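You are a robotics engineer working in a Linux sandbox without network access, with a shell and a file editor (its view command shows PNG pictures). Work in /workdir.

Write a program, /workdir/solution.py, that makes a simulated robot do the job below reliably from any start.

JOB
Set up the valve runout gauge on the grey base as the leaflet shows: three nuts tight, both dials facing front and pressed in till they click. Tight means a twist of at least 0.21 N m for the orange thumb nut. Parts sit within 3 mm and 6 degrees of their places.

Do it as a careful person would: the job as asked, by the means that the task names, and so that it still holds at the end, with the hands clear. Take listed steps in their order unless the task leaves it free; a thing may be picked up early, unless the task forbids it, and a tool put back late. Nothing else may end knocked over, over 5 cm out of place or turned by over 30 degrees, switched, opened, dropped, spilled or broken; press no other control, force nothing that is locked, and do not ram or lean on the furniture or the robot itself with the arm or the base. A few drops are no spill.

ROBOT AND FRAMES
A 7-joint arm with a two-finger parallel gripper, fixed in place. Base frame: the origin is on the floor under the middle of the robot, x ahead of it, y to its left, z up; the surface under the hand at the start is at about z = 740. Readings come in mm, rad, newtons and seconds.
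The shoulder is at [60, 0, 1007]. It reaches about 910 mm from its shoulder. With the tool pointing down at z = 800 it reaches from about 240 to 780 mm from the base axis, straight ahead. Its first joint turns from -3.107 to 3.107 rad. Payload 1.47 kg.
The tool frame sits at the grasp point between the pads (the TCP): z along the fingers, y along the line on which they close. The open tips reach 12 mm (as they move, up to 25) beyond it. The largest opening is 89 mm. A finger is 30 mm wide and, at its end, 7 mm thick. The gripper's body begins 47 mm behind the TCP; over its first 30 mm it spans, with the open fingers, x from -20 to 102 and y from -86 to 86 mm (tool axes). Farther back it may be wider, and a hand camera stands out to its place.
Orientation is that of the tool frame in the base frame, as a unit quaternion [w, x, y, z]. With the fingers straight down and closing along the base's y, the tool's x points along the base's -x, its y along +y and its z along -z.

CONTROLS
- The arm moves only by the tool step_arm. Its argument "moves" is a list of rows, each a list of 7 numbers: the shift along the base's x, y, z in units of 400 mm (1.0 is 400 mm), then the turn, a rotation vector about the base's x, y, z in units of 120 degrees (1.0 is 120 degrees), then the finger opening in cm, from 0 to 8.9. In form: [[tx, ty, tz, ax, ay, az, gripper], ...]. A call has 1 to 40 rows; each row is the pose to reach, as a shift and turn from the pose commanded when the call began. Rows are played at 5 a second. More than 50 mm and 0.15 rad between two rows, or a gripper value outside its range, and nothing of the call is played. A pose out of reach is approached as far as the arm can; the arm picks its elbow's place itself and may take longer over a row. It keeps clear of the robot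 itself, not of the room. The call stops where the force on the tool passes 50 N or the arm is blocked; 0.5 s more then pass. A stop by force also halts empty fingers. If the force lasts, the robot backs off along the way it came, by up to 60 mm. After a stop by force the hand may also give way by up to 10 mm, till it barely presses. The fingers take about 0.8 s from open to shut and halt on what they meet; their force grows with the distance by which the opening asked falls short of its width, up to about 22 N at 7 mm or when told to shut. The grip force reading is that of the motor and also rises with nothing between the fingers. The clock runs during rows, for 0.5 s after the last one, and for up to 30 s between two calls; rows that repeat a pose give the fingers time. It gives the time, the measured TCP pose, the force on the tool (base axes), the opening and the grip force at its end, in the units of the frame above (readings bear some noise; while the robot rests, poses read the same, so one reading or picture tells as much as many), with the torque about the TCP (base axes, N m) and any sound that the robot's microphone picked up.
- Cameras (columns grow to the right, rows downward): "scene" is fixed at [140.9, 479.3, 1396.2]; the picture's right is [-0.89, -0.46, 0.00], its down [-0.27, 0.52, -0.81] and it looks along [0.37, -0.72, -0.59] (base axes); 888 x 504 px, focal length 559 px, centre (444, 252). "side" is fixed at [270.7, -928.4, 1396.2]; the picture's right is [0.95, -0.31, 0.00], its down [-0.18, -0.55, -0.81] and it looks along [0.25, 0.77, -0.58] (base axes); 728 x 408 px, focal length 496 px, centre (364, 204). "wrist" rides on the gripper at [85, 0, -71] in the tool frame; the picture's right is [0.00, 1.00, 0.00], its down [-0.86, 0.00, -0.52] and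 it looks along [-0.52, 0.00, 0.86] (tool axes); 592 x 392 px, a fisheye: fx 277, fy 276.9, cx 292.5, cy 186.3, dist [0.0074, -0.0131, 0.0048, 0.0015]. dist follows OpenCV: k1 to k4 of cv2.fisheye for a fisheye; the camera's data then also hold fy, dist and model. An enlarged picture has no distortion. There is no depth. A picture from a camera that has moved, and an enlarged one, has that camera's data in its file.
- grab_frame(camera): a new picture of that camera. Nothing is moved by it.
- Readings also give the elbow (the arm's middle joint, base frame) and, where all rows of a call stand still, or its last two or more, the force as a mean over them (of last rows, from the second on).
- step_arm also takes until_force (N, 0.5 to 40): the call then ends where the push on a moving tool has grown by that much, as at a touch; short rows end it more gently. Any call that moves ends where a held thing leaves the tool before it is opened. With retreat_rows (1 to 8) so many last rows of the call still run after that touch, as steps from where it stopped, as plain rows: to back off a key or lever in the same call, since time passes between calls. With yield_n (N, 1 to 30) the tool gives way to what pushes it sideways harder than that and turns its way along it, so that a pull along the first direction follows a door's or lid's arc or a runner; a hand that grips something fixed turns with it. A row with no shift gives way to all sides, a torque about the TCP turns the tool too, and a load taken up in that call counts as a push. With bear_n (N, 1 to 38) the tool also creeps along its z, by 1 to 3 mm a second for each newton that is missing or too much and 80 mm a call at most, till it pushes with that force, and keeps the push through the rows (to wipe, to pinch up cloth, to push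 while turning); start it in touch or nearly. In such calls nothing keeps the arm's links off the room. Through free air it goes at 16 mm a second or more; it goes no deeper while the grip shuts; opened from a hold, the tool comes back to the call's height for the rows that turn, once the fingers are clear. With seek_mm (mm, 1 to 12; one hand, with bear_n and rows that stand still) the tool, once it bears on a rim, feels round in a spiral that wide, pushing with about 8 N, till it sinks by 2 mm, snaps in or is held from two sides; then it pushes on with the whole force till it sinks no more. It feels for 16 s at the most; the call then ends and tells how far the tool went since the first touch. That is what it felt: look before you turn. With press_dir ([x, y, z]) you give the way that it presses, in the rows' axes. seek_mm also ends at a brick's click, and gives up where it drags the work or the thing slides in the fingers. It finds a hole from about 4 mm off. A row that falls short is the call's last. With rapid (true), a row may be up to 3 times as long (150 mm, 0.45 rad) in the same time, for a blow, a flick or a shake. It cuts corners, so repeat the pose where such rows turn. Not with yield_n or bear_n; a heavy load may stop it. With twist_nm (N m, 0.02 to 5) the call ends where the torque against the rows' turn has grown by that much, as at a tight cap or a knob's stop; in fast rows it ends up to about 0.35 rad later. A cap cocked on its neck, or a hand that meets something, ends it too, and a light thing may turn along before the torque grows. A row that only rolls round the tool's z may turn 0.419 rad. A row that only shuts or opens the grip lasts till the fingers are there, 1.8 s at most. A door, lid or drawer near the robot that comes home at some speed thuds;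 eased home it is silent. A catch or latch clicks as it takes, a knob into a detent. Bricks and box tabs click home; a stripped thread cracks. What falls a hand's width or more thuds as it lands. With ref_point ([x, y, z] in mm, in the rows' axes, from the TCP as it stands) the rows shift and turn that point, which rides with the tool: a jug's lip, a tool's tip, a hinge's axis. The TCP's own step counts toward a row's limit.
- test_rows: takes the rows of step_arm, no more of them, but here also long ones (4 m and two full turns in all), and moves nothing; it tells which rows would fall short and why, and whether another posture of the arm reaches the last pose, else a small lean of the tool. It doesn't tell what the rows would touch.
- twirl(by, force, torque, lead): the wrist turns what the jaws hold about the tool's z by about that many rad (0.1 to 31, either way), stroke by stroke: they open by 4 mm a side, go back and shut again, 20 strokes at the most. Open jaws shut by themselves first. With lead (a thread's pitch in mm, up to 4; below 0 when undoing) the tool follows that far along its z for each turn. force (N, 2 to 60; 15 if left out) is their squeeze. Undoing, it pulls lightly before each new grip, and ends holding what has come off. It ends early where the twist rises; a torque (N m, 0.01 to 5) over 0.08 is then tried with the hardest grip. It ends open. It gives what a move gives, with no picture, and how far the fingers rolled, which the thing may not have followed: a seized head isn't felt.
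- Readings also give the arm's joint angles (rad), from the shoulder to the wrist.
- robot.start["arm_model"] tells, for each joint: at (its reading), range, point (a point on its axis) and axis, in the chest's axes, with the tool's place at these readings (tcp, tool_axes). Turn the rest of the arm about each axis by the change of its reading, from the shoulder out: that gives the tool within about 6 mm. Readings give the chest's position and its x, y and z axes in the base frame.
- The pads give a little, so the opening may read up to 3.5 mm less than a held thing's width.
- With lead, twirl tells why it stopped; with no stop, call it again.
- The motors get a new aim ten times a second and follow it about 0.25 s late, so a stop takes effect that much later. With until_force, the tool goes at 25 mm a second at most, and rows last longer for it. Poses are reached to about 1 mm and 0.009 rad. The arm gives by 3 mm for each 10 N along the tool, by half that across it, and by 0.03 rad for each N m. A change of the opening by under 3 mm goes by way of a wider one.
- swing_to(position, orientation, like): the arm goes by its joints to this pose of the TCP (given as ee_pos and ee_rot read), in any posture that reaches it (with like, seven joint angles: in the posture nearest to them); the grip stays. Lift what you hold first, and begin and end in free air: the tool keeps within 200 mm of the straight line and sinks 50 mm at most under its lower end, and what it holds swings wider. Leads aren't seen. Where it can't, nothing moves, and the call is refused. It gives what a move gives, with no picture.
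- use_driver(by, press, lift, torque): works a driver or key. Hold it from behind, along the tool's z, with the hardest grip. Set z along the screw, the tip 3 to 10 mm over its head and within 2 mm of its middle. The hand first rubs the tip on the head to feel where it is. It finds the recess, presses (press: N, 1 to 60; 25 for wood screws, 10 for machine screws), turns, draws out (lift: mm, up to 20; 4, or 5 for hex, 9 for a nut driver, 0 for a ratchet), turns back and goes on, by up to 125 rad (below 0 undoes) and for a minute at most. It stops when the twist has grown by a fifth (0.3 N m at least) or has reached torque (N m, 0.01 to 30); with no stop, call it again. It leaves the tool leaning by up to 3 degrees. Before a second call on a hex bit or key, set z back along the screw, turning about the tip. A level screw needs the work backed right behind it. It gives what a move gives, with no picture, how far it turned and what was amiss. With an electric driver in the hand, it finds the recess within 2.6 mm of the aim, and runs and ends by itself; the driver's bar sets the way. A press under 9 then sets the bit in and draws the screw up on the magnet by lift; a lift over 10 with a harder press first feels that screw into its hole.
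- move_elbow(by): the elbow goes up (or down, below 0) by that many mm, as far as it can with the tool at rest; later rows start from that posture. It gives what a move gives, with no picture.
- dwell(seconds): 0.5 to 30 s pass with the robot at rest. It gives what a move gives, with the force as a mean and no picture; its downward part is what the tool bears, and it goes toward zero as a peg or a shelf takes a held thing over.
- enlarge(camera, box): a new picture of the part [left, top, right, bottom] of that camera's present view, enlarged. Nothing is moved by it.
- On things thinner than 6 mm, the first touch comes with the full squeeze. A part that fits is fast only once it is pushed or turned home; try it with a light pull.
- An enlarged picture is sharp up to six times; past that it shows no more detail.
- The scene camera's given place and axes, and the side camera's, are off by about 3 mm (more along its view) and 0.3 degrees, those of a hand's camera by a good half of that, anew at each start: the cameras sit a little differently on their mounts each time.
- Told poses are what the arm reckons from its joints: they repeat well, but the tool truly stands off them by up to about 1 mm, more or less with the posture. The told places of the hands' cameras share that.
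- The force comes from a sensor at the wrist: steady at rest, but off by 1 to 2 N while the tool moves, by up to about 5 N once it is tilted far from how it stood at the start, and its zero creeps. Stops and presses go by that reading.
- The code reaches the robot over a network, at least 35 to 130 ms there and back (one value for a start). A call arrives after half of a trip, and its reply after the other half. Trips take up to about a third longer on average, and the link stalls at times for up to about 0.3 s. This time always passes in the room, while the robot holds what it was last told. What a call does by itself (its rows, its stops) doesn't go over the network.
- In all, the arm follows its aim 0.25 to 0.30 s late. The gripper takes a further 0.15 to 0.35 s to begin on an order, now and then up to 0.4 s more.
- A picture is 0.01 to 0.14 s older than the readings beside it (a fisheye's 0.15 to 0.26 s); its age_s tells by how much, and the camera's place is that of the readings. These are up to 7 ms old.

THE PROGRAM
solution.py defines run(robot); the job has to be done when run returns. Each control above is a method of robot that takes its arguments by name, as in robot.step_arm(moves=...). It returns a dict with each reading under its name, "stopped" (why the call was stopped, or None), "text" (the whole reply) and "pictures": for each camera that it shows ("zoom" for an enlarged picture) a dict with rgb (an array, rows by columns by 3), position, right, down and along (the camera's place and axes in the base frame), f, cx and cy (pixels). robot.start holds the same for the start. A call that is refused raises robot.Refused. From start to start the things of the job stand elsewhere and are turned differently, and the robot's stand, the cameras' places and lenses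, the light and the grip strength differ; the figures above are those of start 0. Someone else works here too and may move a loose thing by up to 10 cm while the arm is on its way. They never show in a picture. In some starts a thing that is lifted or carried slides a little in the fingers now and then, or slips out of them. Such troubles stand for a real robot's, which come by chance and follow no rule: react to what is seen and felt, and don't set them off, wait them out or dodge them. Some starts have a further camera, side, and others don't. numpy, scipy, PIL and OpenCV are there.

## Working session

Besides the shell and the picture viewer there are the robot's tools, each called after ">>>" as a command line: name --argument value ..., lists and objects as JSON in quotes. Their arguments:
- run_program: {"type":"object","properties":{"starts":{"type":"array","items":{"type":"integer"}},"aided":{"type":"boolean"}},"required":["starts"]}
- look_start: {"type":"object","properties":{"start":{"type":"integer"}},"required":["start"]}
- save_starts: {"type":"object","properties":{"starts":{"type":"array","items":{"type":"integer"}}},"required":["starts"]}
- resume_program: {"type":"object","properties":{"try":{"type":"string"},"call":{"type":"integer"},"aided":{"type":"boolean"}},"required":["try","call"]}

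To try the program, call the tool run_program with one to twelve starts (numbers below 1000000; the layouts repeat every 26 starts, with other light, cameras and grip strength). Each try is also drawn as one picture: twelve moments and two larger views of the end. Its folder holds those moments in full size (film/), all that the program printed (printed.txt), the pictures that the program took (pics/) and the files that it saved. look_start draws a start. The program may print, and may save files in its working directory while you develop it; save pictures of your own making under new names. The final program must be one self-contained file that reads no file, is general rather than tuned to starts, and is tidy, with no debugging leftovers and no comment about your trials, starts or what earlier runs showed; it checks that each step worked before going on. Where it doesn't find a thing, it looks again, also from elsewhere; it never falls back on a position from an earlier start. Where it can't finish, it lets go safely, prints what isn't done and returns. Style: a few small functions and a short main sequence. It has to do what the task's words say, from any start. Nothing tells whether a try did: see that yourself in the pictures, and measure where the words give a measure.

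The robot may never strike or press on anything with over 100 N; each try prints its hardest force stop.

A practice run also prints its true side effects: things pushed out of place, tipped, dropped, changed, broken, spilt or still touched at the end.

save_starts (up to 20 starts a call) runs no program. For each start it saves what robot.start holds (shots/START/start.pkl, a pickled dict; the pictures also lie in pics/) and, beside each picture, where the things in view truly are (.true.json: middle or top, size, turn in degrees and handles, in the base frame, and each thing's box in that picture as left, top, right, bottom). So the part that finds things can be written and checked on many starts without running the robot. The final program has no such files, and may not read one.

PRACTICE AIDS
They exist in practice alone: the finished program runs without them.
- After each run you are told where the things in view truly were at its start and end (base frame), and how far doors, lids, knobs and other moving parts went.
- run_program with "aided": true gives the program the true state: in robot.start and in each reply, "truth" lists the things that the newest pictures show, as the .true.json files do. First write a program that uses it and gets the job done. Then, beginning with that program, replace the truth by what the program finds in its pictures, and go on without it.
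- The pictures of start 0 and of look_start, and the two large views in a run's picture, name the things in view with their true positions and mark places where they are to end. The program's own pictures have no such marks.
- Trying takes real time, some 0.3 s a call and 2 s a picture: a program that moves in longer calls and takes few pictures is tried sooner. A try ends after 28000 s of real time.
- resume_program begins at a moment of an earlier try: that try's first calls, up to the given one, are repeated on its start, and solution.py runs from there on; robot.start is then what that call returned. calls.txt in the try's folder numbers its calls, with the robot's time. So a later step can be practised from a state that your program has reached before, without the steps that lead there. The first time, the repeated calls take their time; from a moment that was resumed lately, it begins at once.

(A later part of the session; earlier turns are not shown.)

```bash
cd /workdir && sed -n 870,1300p solution.py
```

```text
    return tools, cost


def surroundings(points, centre):
    """The points near centre, thinned out where only the bulk of the hand can come."""
    far = norm(points - centre, axis=1)
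    return np.vstack([points[far < 70], thinned(points[(far >= 70) & (far < 380)], 7)])


def crowding(tool, width, opening, points):
    """The cost of the hand's nearness to the points, as it comes in along the tool's z and shuts."""
    boxes = hand_boxes(width, opening)
    boxes[:, 0] -= (0, (opening - width) / 2, HOVER)
    boxes[5:] += np.array([-2, 2])[:, None]
    cost = tightness(room(tool, boxes, points, 5), 1.0)
    if cost >= 9:
        return np.inf
    return cost + tightness(norm(points - wrists(tool)[0], axis=1).min(initial=99), 66)


def cheapest_chain(table, ends):
    """The cheapest way from place 0 to one of the ends, as its cost and a list of (place, grip)."""
    left = np.where(ends, 0, np.inf)
    for _ in range(4 if len(table) > 2 else 1):
        onward = table + left[:, None]
        onward[0] = np.inf
        totals = table + onward.min(0)
        left = np.where(ends, 0, totals.min(1) + HAND_OVER)
    chain, place = [], 0
    while np.isfinite(left[0]) and not ends[place]:
        way = totals[place].argmin()
        chain += [(place, way), (onward[:, way].argmin(), way)]
        place = chain[-1][0]
    return left[0], chain


def first_step(thing, ways, places, ends, scene):
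    """Plans from the first of the places to an end, testing for room only what the plan uses."""
    tools, costs = map(np.array, zip(*(prospects(thing.kind, ways, place) for place in places)))
    snags = sum((abs(tools - snag) < (0.3, 0.3, 0.3, 15)).all((-2, -1)) for snag in scene.snags)
    costs += np.where(snags < 3, SNAG * snags, np.inf)
    table, points, tested, near = costs.min(1), scene.points(thing), set(), {}
    while True:
        cost, chain = cheapest_chain(table, np.array(ends))
        chain = [(place, costs[place, :, way].argmin(), way) for place, way in chain]
        if tested.issuperset(chain):
            break
        for place, twin, way in set(chain) - tested:
            if place not in near:
                near[place] = surroundings(points, apply(places[place].pose, thing.shape.centre))
            costs[place, twin, way] += crowding(
                tools[place, twin, way], ways.widths[way], ways.openings[way], near[place])
            table[place, way] = costs[place, :, way].min()
        tested.update(chain)
    if not chain:
        return None
    take, give, way = tools[chain[0]], tools[chain[1]], chain[0][2]
    held = inv(take) @ places[0].pose
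    return Step(cost, thing, take, held, ways.widths[way], ways.openings[way],
                places[chain[1][0]]._replace(pose=give @ held))


def free_spot(thing, scene):
    """A spot of the bench that is easy to reach and far from everything but the thing."""
    spots = np.mgrid[380:640:10, -280:281:10].reshape(2, -1).T + (0, scene.base.centre[1])
    free = np.minimum(cKDTree(scene.points(thing)[:, :2]).query(spots)[0], 120)
    return spots[np.argmax(free - abs(norm(spots - SHOULDER[:2], axis=1) - 450) / 6)]


def resting_places(thing, scene):
    """Places where the thing may be set down for a while: on the free bench, or in the holder."""
    spot, others = free_spot(thing, scene), cKDTree(scene.points(thing))
    lies = LYING[thing.kind][:{"valve": 1, "arm": 4, "roller": 4}.get(thing.kind, 2)]
    poses = [shift(spot, 0) @ T for lie in lies for T in headings(thing.kind, laid(thing.kind, lie), 12)]
    places = [Place(T) for T in poses if others.query(apply(T, thing.shape.skin[::9]))[0].min() > 8]
    for holder in scene.of_kind("holder") if thing.kind == "dial" else ():
        for pose in holder.pose @ np.array(KEEPERS["dial"][1]):
            if all(norm(other.centre - pose[:3, 3]) > 40 for other in scene.others(thing, holder)):
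                places.append(Place(pose, holder, 36))
    return places


def plan_to_seat(thing, seat, scene):
    """The first step of the easiest way to the seat, with changes of grip if they are needed."""
    ways, places = grips(thing.kind), [Place(thing.pose), seat]
    step = first_step(thing, ways, places, [False, True], scene)
    if step and step.cost < 2 * HAND_OVER + 4:
        return step
    places += resting_places(thing, scene)
    return first_step(thing, ways, places, [place is seat for place in places], scene)


def plan_upright(thing, scene):
    """The first step toward letting go of an overturned thing so that it falls on its feet.

    A nut that is upside down gets there by way of its side.
    """
    if thing.kind not in TIPS or thing.pose[2, 2] > 0.7:
        return None
    spot, places = free_spot(thing, scene), [Place(thing.pose)] + resting_places(thing, scene)
    tips = [turn(axis, part * most) for axis, most in zip((X, Y), TIPS[thing.kind]) for part in (-1, 1)]
    if thing.kind == "nut" and thing.pose[2, 2] < -0.7:
        tips = [turn(X, 100)]
    tipped = [Place(shift(spot, 2) @ T)
              for tip in tips for T in headings(thing.kind, laid(thing.kind, tip), 12)]
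    ends = [False] * len(places) + [True] * len(tipped)
    return first_step(thing, grips(thing.kind), places + tipped, ends, scene)


def plan_aside(thing, pose, scene, ways):
    """A step from the pose to a resting place, else to the free bench with the thing tipped as it is."""
    spot, lie = free_spot(thing, scene), laid(thing.kind, shift(-pose[:3, 3]) @ pose)
    tipped = [Place(shift(spot, 1) @ T) for T in headings(thing.kind, lie, 12)]
    steps = (first_step(thing, ways, [Place(pose)] + ends, [False] + [True] * len(ends), scene)
             for ends in (resting_places(thing, scene), tipped))
    return next(filter(None, steps), None)


def next_step(parts, seat, scene):
    """The easiest step that brings one of the parts nearer to the seat."""
    steps = ([step for thing in parts if (step := plan_to_seat(thing, seat, scene))]
             or [step for thing in parts if (step := plan_upright(thing, scene))])
    return min(steps, key=lambda step: step.cost, default=None)


def freeing_step(part, scene):
    """A step that takes the part out of its corner, or takes away what is in its way.

    At the last, the part is gripped a little askew: it turns square as the fingers shut.
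    """
    neighbours = [thing for thing in scene.others(part) if thing.kind in PINCHES and not thing.seated
                  and cKDTree(part.skin).query(thing.skin)[0].min() < 25]
    starts = [(thing, thing.pose) for thing in (part, *neighbours)]
    starts += [(part, shift(part.centre) @ turn(Z, skew) @ shift(-part.centre) @ part.pose)
               for skew in (14, -14)]
    steps = (plan_aside(thing, pose, scene, grips(thing.kind)) for thing, pose in starts)
    return next(filter(None, steps), None)


def fingertip_poses(thing):
    """Poses in which the shut fingertips bear on the top of the thing, the easiest first."""
    skin = thing.skin
    tops = thinned(skin[skin[:, 2] > skin[:, 2].max() - 2.5], 12)
    leans = [turn(Z, heading) @ turn(Y, lean) @ turn(Z, roll) @ DOWN for roll in range(0, 360, 30)
             for lean, heading in [(0, 0), *itertools.product((20, 40), range(0, 360, 60))]]
    tools = np.array([shift(top) @ lean @ shift(0, 0, -fingertip(0)) for top in tops for lean in leans])
    costs = strain(tools) + norm((tools[:, :3, 3] - thing.centre)[:, :2], axis=1) / 15
    return tools[np.argsort(costs + RANDOM.uniform(0, 0.5, len(costs)))[:np.isfinite(costs).sum()]]


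def level_paths(passable, step=5):
    """Chains of level shifts that are all passable, the shortest first."""
    steps = sorted(itertools.product((-step, 0, step), repeat=2), key=norm)
    queue, seen = [[(0, 0, 0)]], set()
    for path in queue:
        if len(path) > 3:
            yield path
        for dx, dy in steps if len(path) < 40 else ():
            move = (path[-1][0] + dx, path[-1][1] + dy, 0)
            if move not in seen and passable(move):
                queue.append(path + [move])
            seen.add(move)


def plan_drag(thing, scene):
    """Poses in which the shut fingertips wipe a cornered thing into the open, or toward it."""
    points, skin = surroundings(scene.points(thing), thing.centre), thing.skin[::5]
    walls, rated = cKDTree(points[points[:, 2] > skin[:, 2].min() + 4]), []
    clear = lambda tool: strain(tool) + crowding(tool, 0, 0, points) < 9
    struck = functools.cache(lambda move, slack: thing.shape.holds(
        apply(inv(thing.pose), walls.data - move), -slack).sum())
    tools = itertools.islice(filter(clear, fingertip_poses(thing)), 25)
    for slack, tool in itertools.product((2, 5), tools):
        for path in level_paths(lambda move: struck(move, slack) <= struck((0, 0, 0), slack)
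                                and clear(shift(move) @ tool)):
            awkward = max(abs(norm(thing.centre + path[-1] - SHOULDER) - 550) - 125, 0)
            free = min(walls.query(skin + path[-1])[0].min(), 25) - awkward / 3
            if free > 22 and len(path) > 8:
                return [shift(move) @ tool for move in path]
            rated.append((free - slack + norm(path[-1]) / 10 + RANDOM.uniform(0, 3), (tool, path)))
    if not rated:
        raise Mishap("the fingers can't get at it")
    tool, path = ranked(rated)[0][1]
    return [shift(move) @ tool for move in path]


def leaning(seat):
    """A nut's seat, tipped toward the robot as little as lets the hand reach it along its axis."""
    sideways, pivot = np.cross(seat[:3, 3] - SHOULDER, Z), shift(seat[:3, 3] + 14 * Z)
    for degrees in np.linspace(0, 5, 21):
        pose = pivot @ turn(sideways / norm(sideways), degrees) @ inv(pivot) @ seat
        if wrists(pose @ shift(0, 0, 50) @ DOWN)[1] < REACH - 0.5:
            break
    return pose


class Scene:
    """What is known to be on the bench, where things were sought in vain and where steps failed."""

    def __init__(self, base):
        self.base, self.things, self.clutter = base, [base], np.zeros((0, 3))
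        self.stale, self.misses, self.snags = True, [], []

    def of_kind(self, kind):
        return [thing for thing in self.things if thing.kind == kind]

    def others(self, *left_out):
        return [thing for thing in self.things if thing not in left_out]

    def points(self, *left_out):
        return np.vstack([self.clutter] + [thing.skin for thing in self.others(*left_out)])

    def on_base(self, thing):
        below = apply(inv(self.base.pose), [thing.centre]) * (1, 1, 0) - 8 * Z
        return self.base.shape.holds(below, 10).any()

    def doubts(self, thing):
        """How often a close look failed to find such a thing at its place."""
        return sum(miss.kind == thing.kind and norm(miss.centre - thing.centre) < 6 for miss in self.misses)

    def open_seats(self):
        """The seats that are still empty, in the leaflet's order, as (kind, place)."""
        seats = []
        for kind, spot, lift in SEATS:
            pose = self.base.pose @ shift(spot)
            near = lambda thing: norm(thing.pose[:3, 3] - pose[:3, 3])
            if not any(thing.seated and near(thing) < 10 for thing in self.of_kind(kind)):
                arms = self.of_kind("arm") if kind == "dial" else []
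                owner = min(arms, key=near, default=self.base)
                seats.append((kind, Place(leaning(pose) if kind == "nut" else pose, owner, lift, True)))
        return seats


# ---------------------------------------------------------------- moving and looking

class Mishap(Exception):
    """A step went wrong and may be tried again."""


# A held thing, its pose in the tool's frame and its width between the pads.
Load = collections.namedtuple("Load", "thing pose width")


class Hand:
    """The arm, its gripper and its camera."""

    def __init__(self, robot):
        self.robot, self.lens = robot, robot.start["pictures"]["wrist"]
        self.mount_error, self.balance, self.load, self.sound = np.eye(4), None, None, None
        self.note(robot.start)
        self.opening = self.gap

    def note(self, reply):
        self.reply, self.gap = reply, reply["finger_gap"]
        self.joints, self.force = np.array(reply["joint angles"]), np.array(reply["contact_force"])
        self.tool = shift(reply["ee_pos"])
        self.tool[:3, :3] = Rotation.from_quat(np.roll(reply["ee_rot"], -1)).as_matrix()
        for heard in re.findall("heard:.*", reply["text"]):
            self.sound = [self.sound, *re.findall("snap|pop", heard)][-1]
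        if self.load and self.gap < self.load.width * 0.75 - 2:
            self.load = None
            raise Mishap("it slipped out of the fingers")

    def play(self, poses, rest=0, **options):
        """Runs through the poses; tells whether the arm got to the last one."""
        poses = list(poses) or [self.tool]
        poses += poses[-1:] * rest
        scale = np.repeat([400, math.radians(120)], 3)
        for first in range(0, len(poses), 40):
            part = poses[first:first + 40]
            rows = [[*map(float, difference(T, self.tool) / scale), min(float(self.opening) / 10, 8.9)]
                    for T in part]
            self.note(self.robot.step_arm(moves=rows, **options))
            miss = difference(part[-1], self.tool)
            if self.reply["stopped"] or norm(miss[:3]) > 5 or norm(miss[3:]) > 0.06:
                return False
        return True

    def move(self, goal, step=40.0, **options):
        return self.play(line(self.tool, goal, step), **options)

    def grip(self, opening):
        self.opening, self.load = opening, None
        self.play([], rest=2)

    def untwist(self):
        """Brings the elbow back over the line from shoulder to wrist, high above the bench."""
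        start = to_polar(self.tool)
        top = np.r_[start[:2], max(start[2], 1000), start[3:]]
        self.play(sweep(start, top, np.r_[top[0], min(top[1], 520), top[2:]]))
        posture = [float(start[0]), 0.3, 0, 1.6, 0, 1.2, float(wrists(self.tool)[3])]
        if self.tool[2, 3] > 950:
            with contextlib.suppress(self.robot.Refused):
                self.note(self.robot.swing_to(position=self.reply["ee_pos"],
                                              orientation=self.reply["ee_rot"], like=posture))

    def routes(self, goal):
        """Ways to goal as (up, across, down), the lowest and straightest first."""
        start, end = to_polar(self.tool), to_polar(goal)
        wound = lambda angle, near: angle + math.tau * round((near - angle) / math.tau)
        start[5] = wound(start[5], self.joints[6] + self.joints[4] * max(math.cos(self.joints[5]), 0))
        roll = wrists(goal)[3]
        if abs(wound(roll, start[5])) < math.pi + 0.03:
            roll = wound(roll, start[5])
        end[5] = wound(end[5], roll)
        for rise, radius in sorted(itertools.product(range(0, 300, 25), (900, 600, 480)),
                                   key=lambda way: way[0] - way[1] / 4):
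            height = min(max(start[2], end[2]) + rise, max(start[2], end[2], 1150))
            tops = [np.r_[p[0], r, height, p[3:]] for p in (start, end)
                    for r in (p[1], min(p[1], radius))]
            yield sweep(start, tops[0]), sweep(*tops[:2], *tops[:1:-1]), sweep(tops[2], end)

    def bulk(self, opening):
        """Boxes that hold the hand and its load while the fingers go to the opening."""
        gaps = sorted((self.gap, self.gap if self.load else opening))
        boxes = np.vstack([hand_boxes(0, gaps[1]), hand_boxes(0, gaps[0])[:4]])
        if self.load:
            corners = apply(self.load.pose, self.load.thing.shape.vertices)
            corners = np.vstack([corners, corners * (1, -1, 1)])
            boxes = np.vstack([boxes, [(corners.min(0), corners.max(0))]])
        return boxes

    def travel(self, goal, points, opening=0):
        """Takes the hand to goal over everything, feeling its way down; tells whether it got there."""
        for attempt in range(3):
            if attempt or abs(self.joints[2]) > (1.5 if self.load else 0.8):
                self.untwist()
            boxes = self.bulk(opening)
            up, across, down = next(
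                (route for route in self.routes(goal)
                 if all(bench_room(T, boxes) > 15 and room(T, boxes, points) > 15 for T in route[1])),
                ([], [], []))
            if up and up[-1][2, 3] > self.tool[2, 3] + 2 and not self.play(up):
                continue
            self.opening = opening
            high = [T for T in down if bench_room(T, boxes) > 110]
            if (self.play(across + across[-1:] + high)
                    and self.play(down[len(high):], rest=3, until_force=12)
                    and norm(difference(goal, self.tool)[:3]) < 30):
                return True
        return False

    def look(self, target=None, half=150):
        """A square picture of the hand camera about the target, half pixels to each side of it."""
        middle = np.array([self.lens["cx"], self.lens["cy"]])
        if target is not None:
            sight = apply(inv(self.tool @ CAMERA), target)
            aside = norm(sight[:2]) + 1e-6
            middle += sight[:2] / aside * self.lens["f"] * math.atan2(aside, sight[2])
        middle = np.clip(middle, half, np.array(self.lens["rgb"].shape[1::-1]) - half).astype(int)
        reply = self.robot.enlarge(camera="wrist", box=np.r_[middle - half, middle + half].tolist())
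        view = View(reply["pictures"]["zoom"], self.tool, self.gap, self.mount_error, self.balance)
        self.balance = view.balance
        return view


def viewpoint(target, distance, heading, tilt):
    """The tool pose from which the hand camera looks at target; tilt 31 looks straight down."""
    return (shift(target) @ turn(Z, heading) @ DOWN @ turn(Y, tilt)
            @ shift(-apply(CAMERA, (0, 0, distance))))


def best_viewpoint(target, distance, inner):
    """An easy pose for a look at target from above, with the wrist toward the spot inner."""
    tilts, headings = np.mgrid[31:0:-10, 0:360:30].reshape(2, -1)
    tools = np.array([viewpoint(target, distance, h, t) for h, t in zip(headings, tilts)])
    wrist, far = wrists(tools)[:2]
    cost = np.minimum(strain(tools), far / 50) + (31 - tilts) / 12
    cost += norm(wrist[:, :2] - inner, axis=1) / 150
    return within_reach(tools[cost.argmin()])


# ---------------------------------------------------------------- surveying the bench

COUNTS = dict(holder=1, rest=1, vee=2, stop=1, arm=2, nut=3, roller=1, brass=1, dial=2, black=1, valve=1)
BARE, TAPE = ((33, 80), (0.11, 0.34), (0.3, 9)), ((38, 56), (0.3, 1), (0.62, 9))
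WORKPLACE = 360.0   # how far the parts are laid out to either side of the base's middle
# The rounds of a survey: the spots to look at (x, and y from the base's middle), how things are
# taken to lie, and how sure a find has to be. The spots differ a little from survey to survey.
ROUNDS = [
    ([(460, -300), (700, -300), (720, -100), (460, -100), (460, 100), (720, 100), (700, 300), (460, 300)],
     (USUAL, ANY_SIDE), 0.75),
    ([(380, 200), (590, 300), (780, 200), (590, 0), (380, 0), (380, -200), (590, -300), (780, -200)],
     (USUAL, ANY_SIDE, ANYHOW), 0.65)]


def find_base(hand):
    """Finds the base, and how the hand camera truly sits."""
    for y in (0, -150, 150):
        hand.travel(best_viewpoint((600, y, BENCH), 510, (300, y)), np.zeros((0, 3)), 89)
        views = [hand.look(half=170)]
        sure, pose = (search("base", views, []) or [(0, None)])[0]
        if sure > 0.75:
            break
    else:
        return None
    base = Thing("base", pose)
    for heading in (100, 0, -100):
        hand.travel(within_reach(viewpoint(apply(pose, (5, -30, 30)), 260, heading, 10)), base.skin, 89)
        views.append(hand.look())
    hand.mount_error = calibrate(base, views)
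    return base


def surest(kind, found, scene):
    """Of the found (sureness, pose) pairs, the best ones for the things that the scene lacks."""
    rated, taken, picked = [], scene.of_kind(kind), []
    for sure, T in found:
        thing = Thing(kind, T)
        astray = abs(thing.centre[1] - scene.base.centre[1]) > WORKPLACE
        rated.append((sure - 0.2 * astray - 0.06 * scene.doubts(thing), thing))
    for sure, thing in ranked(rated):
        if len(taken) < COUNTS[kind] and not any(thing.overlaps(other) for other in taken):
            taken.append(thing)
            picked.append((sure, thing))
    return picked


def candidates(kind, scene, views, hints, manners):
    """The likeliest things of the kind, with their sureness. hints are poses to try first."""
    keeper, places = KEEPERS.get(kind, (None, []))
    hints = hints + [thing.pose @ place for thing in scene.of_kind(keeper) for place in places]
    near = lambda T: best_views(views, apply(T, SHAPES[kind].centre))
    found = [judge(kind, T, near(T), scene.things, FLAT) for T in hints]
    lacking = COUNTS[kind] - len(scene.of_kind(kind))
    certain = lambda: sum(sure > 0.9 for sure, _ in surest(kind, found, scene)) == lacking
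    for manner in manners:
        if not certain():
            found += search(kind, views, scene.things, manner)
        if not certain() and manner != USUAL:
            found += [propped(kind, sure, T, near(T), scene.things) for sure, T in ranked(found)[:5]]
```

```bash
cd /workdir && sed -n 1300,1720p solution.py
```

```text
            found += [propped(kind, sure, T, near(T), scene.things) for sure, T in ranked(found)[:5]]
    return surest(kind, found, scene)


def add_missing(scene, views, hints, manners, least):
    """Adds to the scene what it lacks and the views show."""
    for kind, count in COUNTS.items():
        if len(scene.of_kind(kind)) < count:
            poses = [thing.pose for thing in hints if thing.kind == kind]
            for sure, thing in candidates(kind, scene, views, poses, manners):
                if sure > least:
                    scene.things.append(thing)


def find_clutter(scene, views):
    """Points that fill whatever else stands on the bench: no view shows bare bench behind them."""
    middle = scene.base.centre[1]
    cells = np.mgrid[310:930:7, middle - 520:middle + 520:7, BENCH + 5:BENCH + 110:8].transpose(1, 2, 3, 0)
    free, strange = np.zeros((2, *cells.shape[:3]), bool)
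    for view in views:
        pixels = view.project(cells)[0]
        shown, bare = view.shows(pixels), view.coloured(BARE) | view.coloured(TAPE)
        bare = cv2.morphologyEx(bare.astype(np.uint8), cv2.MORPH_OPEN, np.ones((5, 5))) > 0
        known = np.any([view.silhouette(thing.shape, thing.pose, 4) for thing in scene.things], axis=0)
        free |= shown & view.at(bare, pixels)
        strange |= shown & ~view.at(bare | known, pixels)
    filled = strange & ~free
    filled[..., 0] = cv2.morphologyEx(filled[..., 0].astype(np.uint8), cv2.MORPH_OPEN, np.ones((2, 2)))
    points = cells[np.logical_and.accumulate(filled, axis=2)]
    return points[cKDTree(scene.points()[:, :2]).query(points[:, :2])[0] > 9]


def keep_ends(scene, before):
    """Takes each loose nut to point the way that the nearest one did before."""
    for nut in scene.of_kind("nut"):
        olds = [old for old in before if old.kind == "nut" and not nut.seated]
        old = min(olds, key=lambda old: norm(old.centre - nut.centre), default=nut)
        if old.pose[:3, 2] @ nut.pose[:3, 2] < -0.1:
            nut.pose = nut.pose @ OTHER_END


def mark_seated(scene, before):
    """Notes the parts that have fallen into their seats, and a valve that has stayed in its own."""
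    for kind, seat in scene.open_seats():
        if kind not in ("nut", "dial", "valve") or any(old.kind == kind and old.seated for old in before):
            for thing in scene.of_kind(kind):
                if thing.shape.holds(apply(inv(seat.pose), thing.skin), 2.5).all():
                    thing.pose, thing.seated = seat.pose, True


def survey(hand, scene):
    """Finds anew all that lies loose, the valve too till the roller holds it down."""
    points, middle, views = scene.points(), scene.base.centre[1], []
    clamped = any(roller.seated for roller in scene.of_kind("roller"))
    loose = [thing for thing in scene.things
             if thing.kind in COUNTS and (not thing.seated or thing.kind == "valve" and not clamped)]
    scene.things, scene.clutter = scene.others(*loose), np.zeros((0, 3))
    hints = loose + [Thing(kind, seat.pose) for kind, seat in scene.open_seats()[:1]]
    for spots, manners, least in ROUNDS:
        for x, y in spots + RANDOM.uniform(-20, 20, 2):
            hand.travel(best_viewpoint((x, middle + y, BENCH), 370, (500, middle)), points, 89)
            views.append(hand.look())
        if not scene.of_kind("leaflet"):
            scene.things.append(find_leaflet(scene.base, views))
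        add_missing(scene, views, hints, manners, least)
        if all(len(scene.of_kind(kind)) == count for kind, count in COUNTS.items()):
            break
    keep_ends(scene, loose)
    mark_seated(scene, loose)
    scene.clutter = find_clutter(scene, views)


# ---------------------------------------------------------------- taking and setting parts

PITCH = 1.25                    # of the nuts' thread
TIGHT, ENOUGH = 0.32, 0.22      # the twist that a nut gets, and the least that will do (N m)
# How far short of its seat a part is set down, to be screwed or pushed home from there.
LEAD_IN = {"nut": (0, 0, 8), "valve": (0, 3, 0)}


def best_fit(shape, guesses, views, spread, margin, **options):
    """The fit from the first guess, unless another is better by a margin that grows with its distance."""
    first, share = fit(shape, guesses[0], views, spread, **options)
    fits = [fit(shape, guess, views, spread, **options) for guess in guesses[1:] if share < 0.93]

    def worth(pair):
        away = norm(apply(pair[0], shape.vertices) - apply(first, shape.vertices), axis=1).mean()
        return pair[1] - margin * min(away / 6 + 0.1, 1) - 0.002 * away

    return max([(first, share)] + fits, key=worth)


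def side_views(hand, scene, thing):
    """A further view of the valve, which the gripping hand sees along its stem, or of a doubtful thing."""
    if thing.kind == "valve":
        across = math.degrees(math.atan2(thing.pose[1, 0], thing.pose[0, 0]))
        tools = np.array([viewpoint(thing.centre, 230, across + side, 0) for side in (0, 180)])
        tool = within_reach(tools[np.argmin(wrists(tools)[1] + 50 * abs(wrists(tools)[3]))])
    elif scene.doubts(thing):
        tool = best_viewpoint(thing.centre, 270, (400, thing.centre[1]))
    else:
        return []
    hand.travel(tool, scene.points(), 89)
    return [hand.look(thing.centre)]


def confirm(scene, thing, views):
    """Corrects the pose of a loose thing by close views of it."""
    others = scene.others(thing)
    guesses = [shift(x, y, 0) @ thing.pose for x, y in itertools.product((0, -7, 7), repeat=2)]
    pose = best_fit(thing.shape, guesses, views, (4, 4, 0.7, 1, 1, 5), 0.04, blockers=solids(others))[0]
    sure, pose = judge(thing.kind, pose, views, others, (0.5,) * 6, (0.8,))
    if thing.kind == "dial":
        sure, pose = propped(thing.kind, sure, pose, views, others)
    if sure < max(0.65, 0.8 - 0.05 * scene.doubts(thing)):
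        scene.misses.append(thing)
        raise Mishap("it isn't where it was seen")
    thing.pose = pose


def find_in_hand(hand, view, margin=0.15):
    """Corrects the pose of the load, which may have slid or turned between the pads."""
    thing, held = hand.load[:2]
    pads = shift(0, 0, fingertip(hand.gap) - 8)
    guesses = [hand.tool @ shift(x, 0, z) @ pads @ turn(Y, angle) @ inv(pads) @ held
               for x, z, angle in itertools.product((0, -7, 7), (0, -7, 7), (0, -14, 14))]
    twist = 0.4
    if thing.kind == "dial" and hand.gap > 30:
        twist, guesses = 3, guesses + [guesses[0] @ turn(X, angle) for angle in range(-15, 16, 5)]
    spread = (3, 0.5, 2, twist, 4, twist)
    pose, share = best_fit(thing.shape, guesses, [view], spread, margin, axes=hand.tool)
    if share < 0.4:
        raise Mishap("it doesn't sit in the fingers as it should")
    thing.pose, hand.load = pose, hand.load._replace(pose=inv(hand.tool) @ pose)


def take(hand, scene, step):
    """Grips a thing as planned, unless it has moved so that a new plan is due."""
    thing, planned = step.thing, step.thing.pose
    views = side_views(hand, scene, thing)
    if not hand.travel(step.tool @ shift(0, 0, -HOVER), scene.points(), step.opening):
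        raise Mishap("the hand didn't get to it")
    confirm(scene, thing, views + [hand.look(thing.centre)])
    tool = thing.pose @ inv(planned) @ step.tool
    if norm((tool - step.tool)[:3, 3]) > 4 or norm(rotvec(tool @ inv(step.tool))) > 0.1:
        return
    above = tool @ shift(0, 0, 10 - HOVER)
    if hand.play(map(within_reach, line(hand.tool, above) + line(above, tool, 5)), rest=1, until_force=6):
        hand.grip(0)
    if hand.opening or not -4.8 < hand.gap - step.width < 2.5:
        let_go(hand, step.width)
        raise Mishap("the grip failed")
    slack = (inv(hand.tool) @ tool)[:3, 3] * (1, 0, 1)
    hand.load = Load(thing, shift(slack) @ step.held, step.width)


def let_go(hand, width):
    hand.grip(max(hand.opening, min(width + SPARE, 89)))
    hand.move(hand.tool @ shift(0, 0, -HOVER), 20, rest=4)


def comes_up(hand, height, force):
    """Lifts the load unless it resists that force; tells whether it came."""
    start = hand.tool
    hand.move(within_reach(shift(0, 0, height) @ start), min(height / 8, 5), rest=3, until_force=force)
    came = hand.tool[2, 3] - start[2, 3] > (0.7 * height if hand.reply["stopped"] else 4)
    if not came:
        hand.move(start, 2)
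    return came


def line_up(hand, scene, place, margin):
    """Brings the load over the place and sees both. Returns the pose that the load is to take."""
    thing, owner, target = hand.load.thing, place.owner, place.pose
    tool, points = target @ inv(hand.load.pose), scene.points(thing)
    if not hand.travel(within_reach(shift(0, 0, place.lift + 12) @ tool), points):
        raise Mishap("the hand didn't get to its place")
    view = hand.look(target[:3, 3] + place.lift * Z)
    if thing.kind != "valve":
        find_in_hand(hand, view, margin)
    if owner:
        others = solids(scene.others(owner))
        seen, share = fit(owner.shape, owner.pose, [view], (1.5, 1.5, 1, 0.1, 0.1, 2), others)
        if 0 < share < 0.45:
            raise Mishap("its place isn't as it was seen")
        mouth = target[:3, 3] + (place.lift - (61 if thing.kind == "dial" else 0)) * Z
        target = shift(apply(seen @ inv(owner.pose), mouth) - mouth) @ target
    tool, boxes = target @ inv(hand.load.pose), hand_boxes(hand.gap, hand.gap) + [[1], [-1]]
    if min(room(tool, boxes, points), bench_room(tool, boxes)) < 0.1 or wrists(tool)[1] > REACH + 6:
        raise Mishap("it has slid too far in the fingers")
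    return target


def lower(hand, seated, lift, force):
    """Lowers the tool toward the pose seated while it makes headway; returns the height left."""
    heights = np.r_[np.arange(lift + 2, max(lift - 6, 4), -1.5), np.arange(lift - 6, 4, -5),
                    np.arange(4, -4, -1.5)]
    free, left = hand.force, hand.tool[2, 3] - seated[2, 3]
    for _ in range(6):
        before = left
        hand.play([shift(0, 0, h) @ seated for h in heights[heights < left]], until_force=force)
        left = hand.tool[2, 3] - seated[2, 3]
        if left < 1.5 or before - left < 0.7:
            break
        seated = shift((hand.tool - seated)[:2, 3] + 0.15 * (hand.force - free)[:2], 0) @ seated
    return left


def slide_in(hand, target, lift):
    """Sets the load down at target, feeling for the way in if it stands on a rim."""
    seated, kind = target @ inv(hand.load.pose), hand.load.thing.kind
    hand.move(shift(0, 0, lift + 5) @ seated, rest=2)
    left = lower(hand, seated, lift, 7 if lift and kind not in LEAD_IN else 3)
    if left > max(2.2, lift - 6) and lift and kind != "valve":
        hand.play([], rest=2, bear_n=8, seek_mm=3, press_dir=[0, 0, -1])
        left = lower(hand, shift((hand.tool - seated)[:2, 3], 0) @ seated, lift, 7)
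    return left if norm((hand.tool - seated)[:2, 3]) < 5.5 else math.inf


def start_thread(hand, target):
    """Starts the held nut on its thread by a turn under a light push, and tries it with a pull.

    A nut that slides right down its stud instead is upside down.
    """
    axis = shift((hand.tool @ hand.load.pose - target)[:3, 3]) @ target
    spun = lambda start, degrees: [axis @ turn(-Z, angle) @ inv(axis) @ start
                                   for angle in np.linspace(0, degrees, 2 + int(abs(degrees) / 7.5))[1:]]
    hand.play(spun(hand.tool, min(0, -60 - math.degrees(hand.joints[6]))))
    hand.play(spun(hand.tool, 200), bear_n=3)
    slid = (hand.tool @ hand.load.pose - target)[2, 3] < 3
    if comes_up(hand, 9, 8):
        if slid:
            hand.load = hand.load._replace(pose=hand.load.pose @ OTHER_END)
        raise Mishap("the thread didn't catch")


def tighten(hand, target):
    """Twirls the held nut down to target. If the strokes slip, a little less twist has to do."""
    axis = target @ shift(apply(inv(target) @ hand.tool @ hand.load.pose, 8 * Z)[:2], 0)
    hand.grip(38)
    for attempt in range(8):
        height, local = fingertip(28) + max(7.5, 12 - 2.3 * attempt), inv(axis) @ hand.tool
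        roll = math.degrees(math.atan2(local[1, 0], local[0, 0]))
        hand.move(axis @ shift(0, 0, height) @ turn(Z, roll) @ DOWN, rest=1)
        hand.note(hand.robot.twirl(by=31, force=15, torque=TIGHT, lead=PITCH))
        why = hand.reply["stopped"] or ""
        twist = TIGHT if "torque asked" in why else float((re.findall(r"([\d.]+) N m", why) or [0])[0])
        if twist >= max(ENOUGH, min(TIGHT, 0.36 - 0.03 * attempt)):
            return True
    return False


def screw_on(hand, target):
    start_thread(hand, target)
    return tighten(hand, target)


def press_home(hand, target):
    """Presses the held dial into its collet till it clicks, and keeps a light push on it."""
    for force in (15, 28):
        if hand.sound != "snap":
            left = (hand.tool @ hand.load.pose - target)[2, 3]
            hand.move(shift(0, 0, -left - 12) @ hand.tool, 1.5, until_force=force)
    hand.move(shift(0, 0, -1.5) @ hand.tool, 0.5)
    return hand.sound == "snap"


def push_to_anvil(hand, target):
    """Slides the held valve along the vees till its tip touches the stop."""
    hand.move(shift(0, 0, 0.7) @ hand.tool)
    for force in (3, 5):
        hand.move(shift(-7 * target[:3, 1]) @ hand.tool, 0.7, until_force=force)
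    return True


def inspect(hand, scene, thing, place, home):
    """Looks where the thing has come to rest, and notes it as seated if it is home in its seat."""
    target, views = thing.pose, [hand.look(thing.centre)]
    views += side_views(hand, scene, thing) if place.final else []
    guesses = [shift(0, 0, height) @ target for height in (0, 4, 8, 12)]
    spread = (1.5, 1.5, 3, 3, 3, 4) if thing.kind != "valve" or place.final else FLAT
    others = solids(scene.others(thing))
    thing.pose, share = best_fit(thing.shape, guesses, views, spread, 0.1, blockers=others)
    miss = difference(thing.pose, target)
    if share < 0.7:
        raise Mishap("it isn't where it was put")
    level = -4.5 < miss[2] < 2.5 and math.degrees(norm(miss[3:])) < (4 if thing.kind == "dial" else 6)
    if home and place.final and level and norm(miss[:2]) < 2.2 and hand.sound != "pop":
        thing.pose, thing.seated = place.pose, True


def put(hand, scene, place):
    """Sets the load in its place, screws or pushes it home if it needs that, and lets go."""
    thing, width = hand.load.thing, hand.load.width
    finish = place.final and {"nut": screw_on, "dial": press_home, "valve": push_to_anvil}.get(thing.kind)
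    lead = shift(LEAD_IN.get(thing.kind, (0, 0, 0)) if place.final else (0, 0, 0))
    lift, hand.sound = place.lift - lead[2, 3], None
    for margin in (0.15, 0.05, 0):
        target = line_up(hand, scene, place, margin)
        above = hand.tool[2, 3]
        left = slide_in(hand, target @ lead, lift)
        if left < (8 if finish is press_home or thing.kind == "valve" else 2.5 if lift else 4):
            break
        hand.move(shift(0, 0, above - hand.tool[2, 3]) @ hand.tool, 10)
    else:
        raise Mishap("it doesn't go in")
    home = finish(hand, target) if finish else True
    let_go(hand, width)
    thing.pose = target
    inspect(hand, scene, thing, place, home)


def leave_fast(hand, scene, place):
    """Lets go of a load that won't come up. In its seat, a dial has clicked and a nut is on its thread."""
    thing, width = hand.load.thing, hand.load.width
    home = place.final and thing.kind in ("nut", "dial") and norm((thing.pose - place.pose)[:3, 3]) < 12
    if home and thing.kind == "nut":
        home = tighten(hand, place.pose)
        thing.pose = shift(0, 0, (place.pose - thing.pose)[2, 3]) @ thing.pose
    let_go(hand, width)
    if not home:
        raise Mishap("it is stuck")
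    inspect(hand, scene, thing, place, home)


def set_down(hand, scene):
    """Sets the load down on the free bench, in the grip it has."""
    thing, held, width = hand.load
    thing.pose, opening = hand.tool @ held, min(width + SPARE, 89)
    same_grip = Grips(inv(held)[None], *np.array([[width], [opening], [0]]))
    step = plan_aside(thing, thing.pose, scene, same_grip)
    if step and not step.place.owner:
        pose = step.place.pose
    else:
        pose = shift(free_spot(thing, scene), 0) @ laid(thing.kind, shift(-thing.pose[:3, 3]) @ thing.pose)
    tool = pose @ inv(held)
    hand.travel(shift(0, 0, 25) @ tool, scene.points(thing))
    hand.move(shift(0, 0, -8) @ tool, 2, until_force=4)
    let_go(hand, width)
    thing.pose = pose


def look_closer(hand, scene, thing):
    """Sees a thing from three sides, and tries whether it is tipped otherwise than it seemed."""
    views, others = [], scene.others(thing)
    for aside in (-400, 0, 400):
        hand.travel(best_viewpoint(thing.centre, 290, (350, thing.centre[1] + aside)), scene.points(), 89)
        views.append(hand.look(thing.centre))
    sure, pose = first = judge(thing.kind, thing.pose, views, others, FLAT)
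    for jolts in RANDOM.normal((0, 0, 2, 0, 0, 0), (3, 3, 4, 0.35, 0.35, 0.1), (3, 50, 6)):
        centre = shift(apply(pose, thing.shape.centre))
        sure, pose = ranked([(sure, pose)] + [
            judge(thing.kind, nudged(centre, jolt) @ inv(centre) @ pose, views, others, PROPPED)
            for jolt in jolts])[0]
    if sure > max(first[0] + 0.06, 0.8):
        thing.pose = pose


def drag(hand, scene, thing):
    """Wipes a cornered thing into the open with the shut fingertips."""
    path = plan_drag(thing, scene)
    above = shift(0, 0, 12) @ path[0]
    if hand.travel(above @ shift(0, 0, -30), scene.points()):
        hand.play(line(hand.tool, above, 5) + line(above, shift(0, 0, -5) @ path[0], 3), until_force=3)
        pressing = shift(0, 0, (hand.tool - path[0])[2, 3] - 2)
        hand.play([pressing @ tool for tool in path], until_force=20)
        above = shift(0, 0, 12) @ hand.tool
        hand.play(line(hand.tool, above, 5) + line(above, above @ shift(0, 0, -30), 10))


def advance(hand, scene):
    """Does one carry toward the first empty seat. After a mishap the bench is surveyed anew."""
    if hand.load:
        set_down(hand, scene)
    if scene.stale:
        survey(hand, scene)
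    scene.stale = True
    kind, seat = scene.open_seats()[0]
    parts = [thing for thing in scene.of_kind(kind) if not thing.seated]
    if not parts:
        raise Mishap("it isn't on the bench")
    parts = list(filter(scene.on_base, parts)) or parts
    step = next_step(parts, seat, scene)
    if not step:
        thing = parts[RANDOM.integers(len(parts))]
        look_closer(hand, scene, thing)
        step = next_step([thing], seat, scene) or freeing_step(thing, scene)
        if not step:
            return drag(hand, scene, thing)
    scene.snags.append(step.tool)
    take(hand, scene, step)
    scene.snags[-1] = step.place.pose @ inv(step.held)
    if hand.load and comes_up(hand, 48, 15):
        if step.thing.kind != "valve":
            find_in_hand(hand, hand.look(hand.tool[:3, 3]))
        put(hand, scene, step.place)
    elif hand.load:
        leave_fast(hand, scene, step.place)
    scene.snags.pop()
    scene.stale = False


def run(robot):
    hand, tries, trouble = Hand(robot), collections.Counter(), "it doesn't stay in its place"
    base = find_base(hand)
    if not base:
        print("Nothing is fitted: the grey base isn't in sight.")
        return
    scene = Scene(base)
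    while (seats := scene.open_seats()) and tries[len(seats)] < 20:
        tries[len(seats)] += 1
        try:
            advance(hand, scene)
        except (Mishap, robot.Refused) as mishap:
            trouble = str(mishap)
    with contextlib.suppress(Mishap, robot.Refused):
        if hand.load:
            set_down(hand, scene)
    hand.move(within_reach(shift(0, 0, 100) @ hand.tool))
    if seats:
        print(f"Not fitted: {', '.join(kind for kind, _ in seats)} ({trouble}).")
```

```bash
cd /workdir && sed -i 's/for skew in (14, -14)\]/for skew in (10, -10, 14, -14)]/' src/e_plan.py && python3 dev/build.py && grep -n "for skew" solution.py && python3 -c "
import ast,sys
src=open('solution.py').read(); t=ast.parse(src)
import collections
names=collections.Counter(n.id for n in ast.walk(t) if isinstance(n,ast.Name))
attrs=collections.Counter(n.attr for n in ast.walk(t) if isinstance(n,ast.Attribute))
for n in ast.walk(t):
    if isinstance(n,(ast.FunctionDef,ast.ClassDef)) and not names[n.name] and not attrs[n.name]: print('unused',n.name)
for k,v in names.items():
    if v==1 and k.isupper(): print('once',k)
" && python3 -c "import solution" && cp solution.py dev/solution_029_final.py && rm -rf dev/src_029 && cp -r src dev/src_029
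```

```text
1004:               for skew in (10, -10, 14, -14)]
unused run
unused __init__
unused __init__
unused __init__
unused __init__
unused __init__
```

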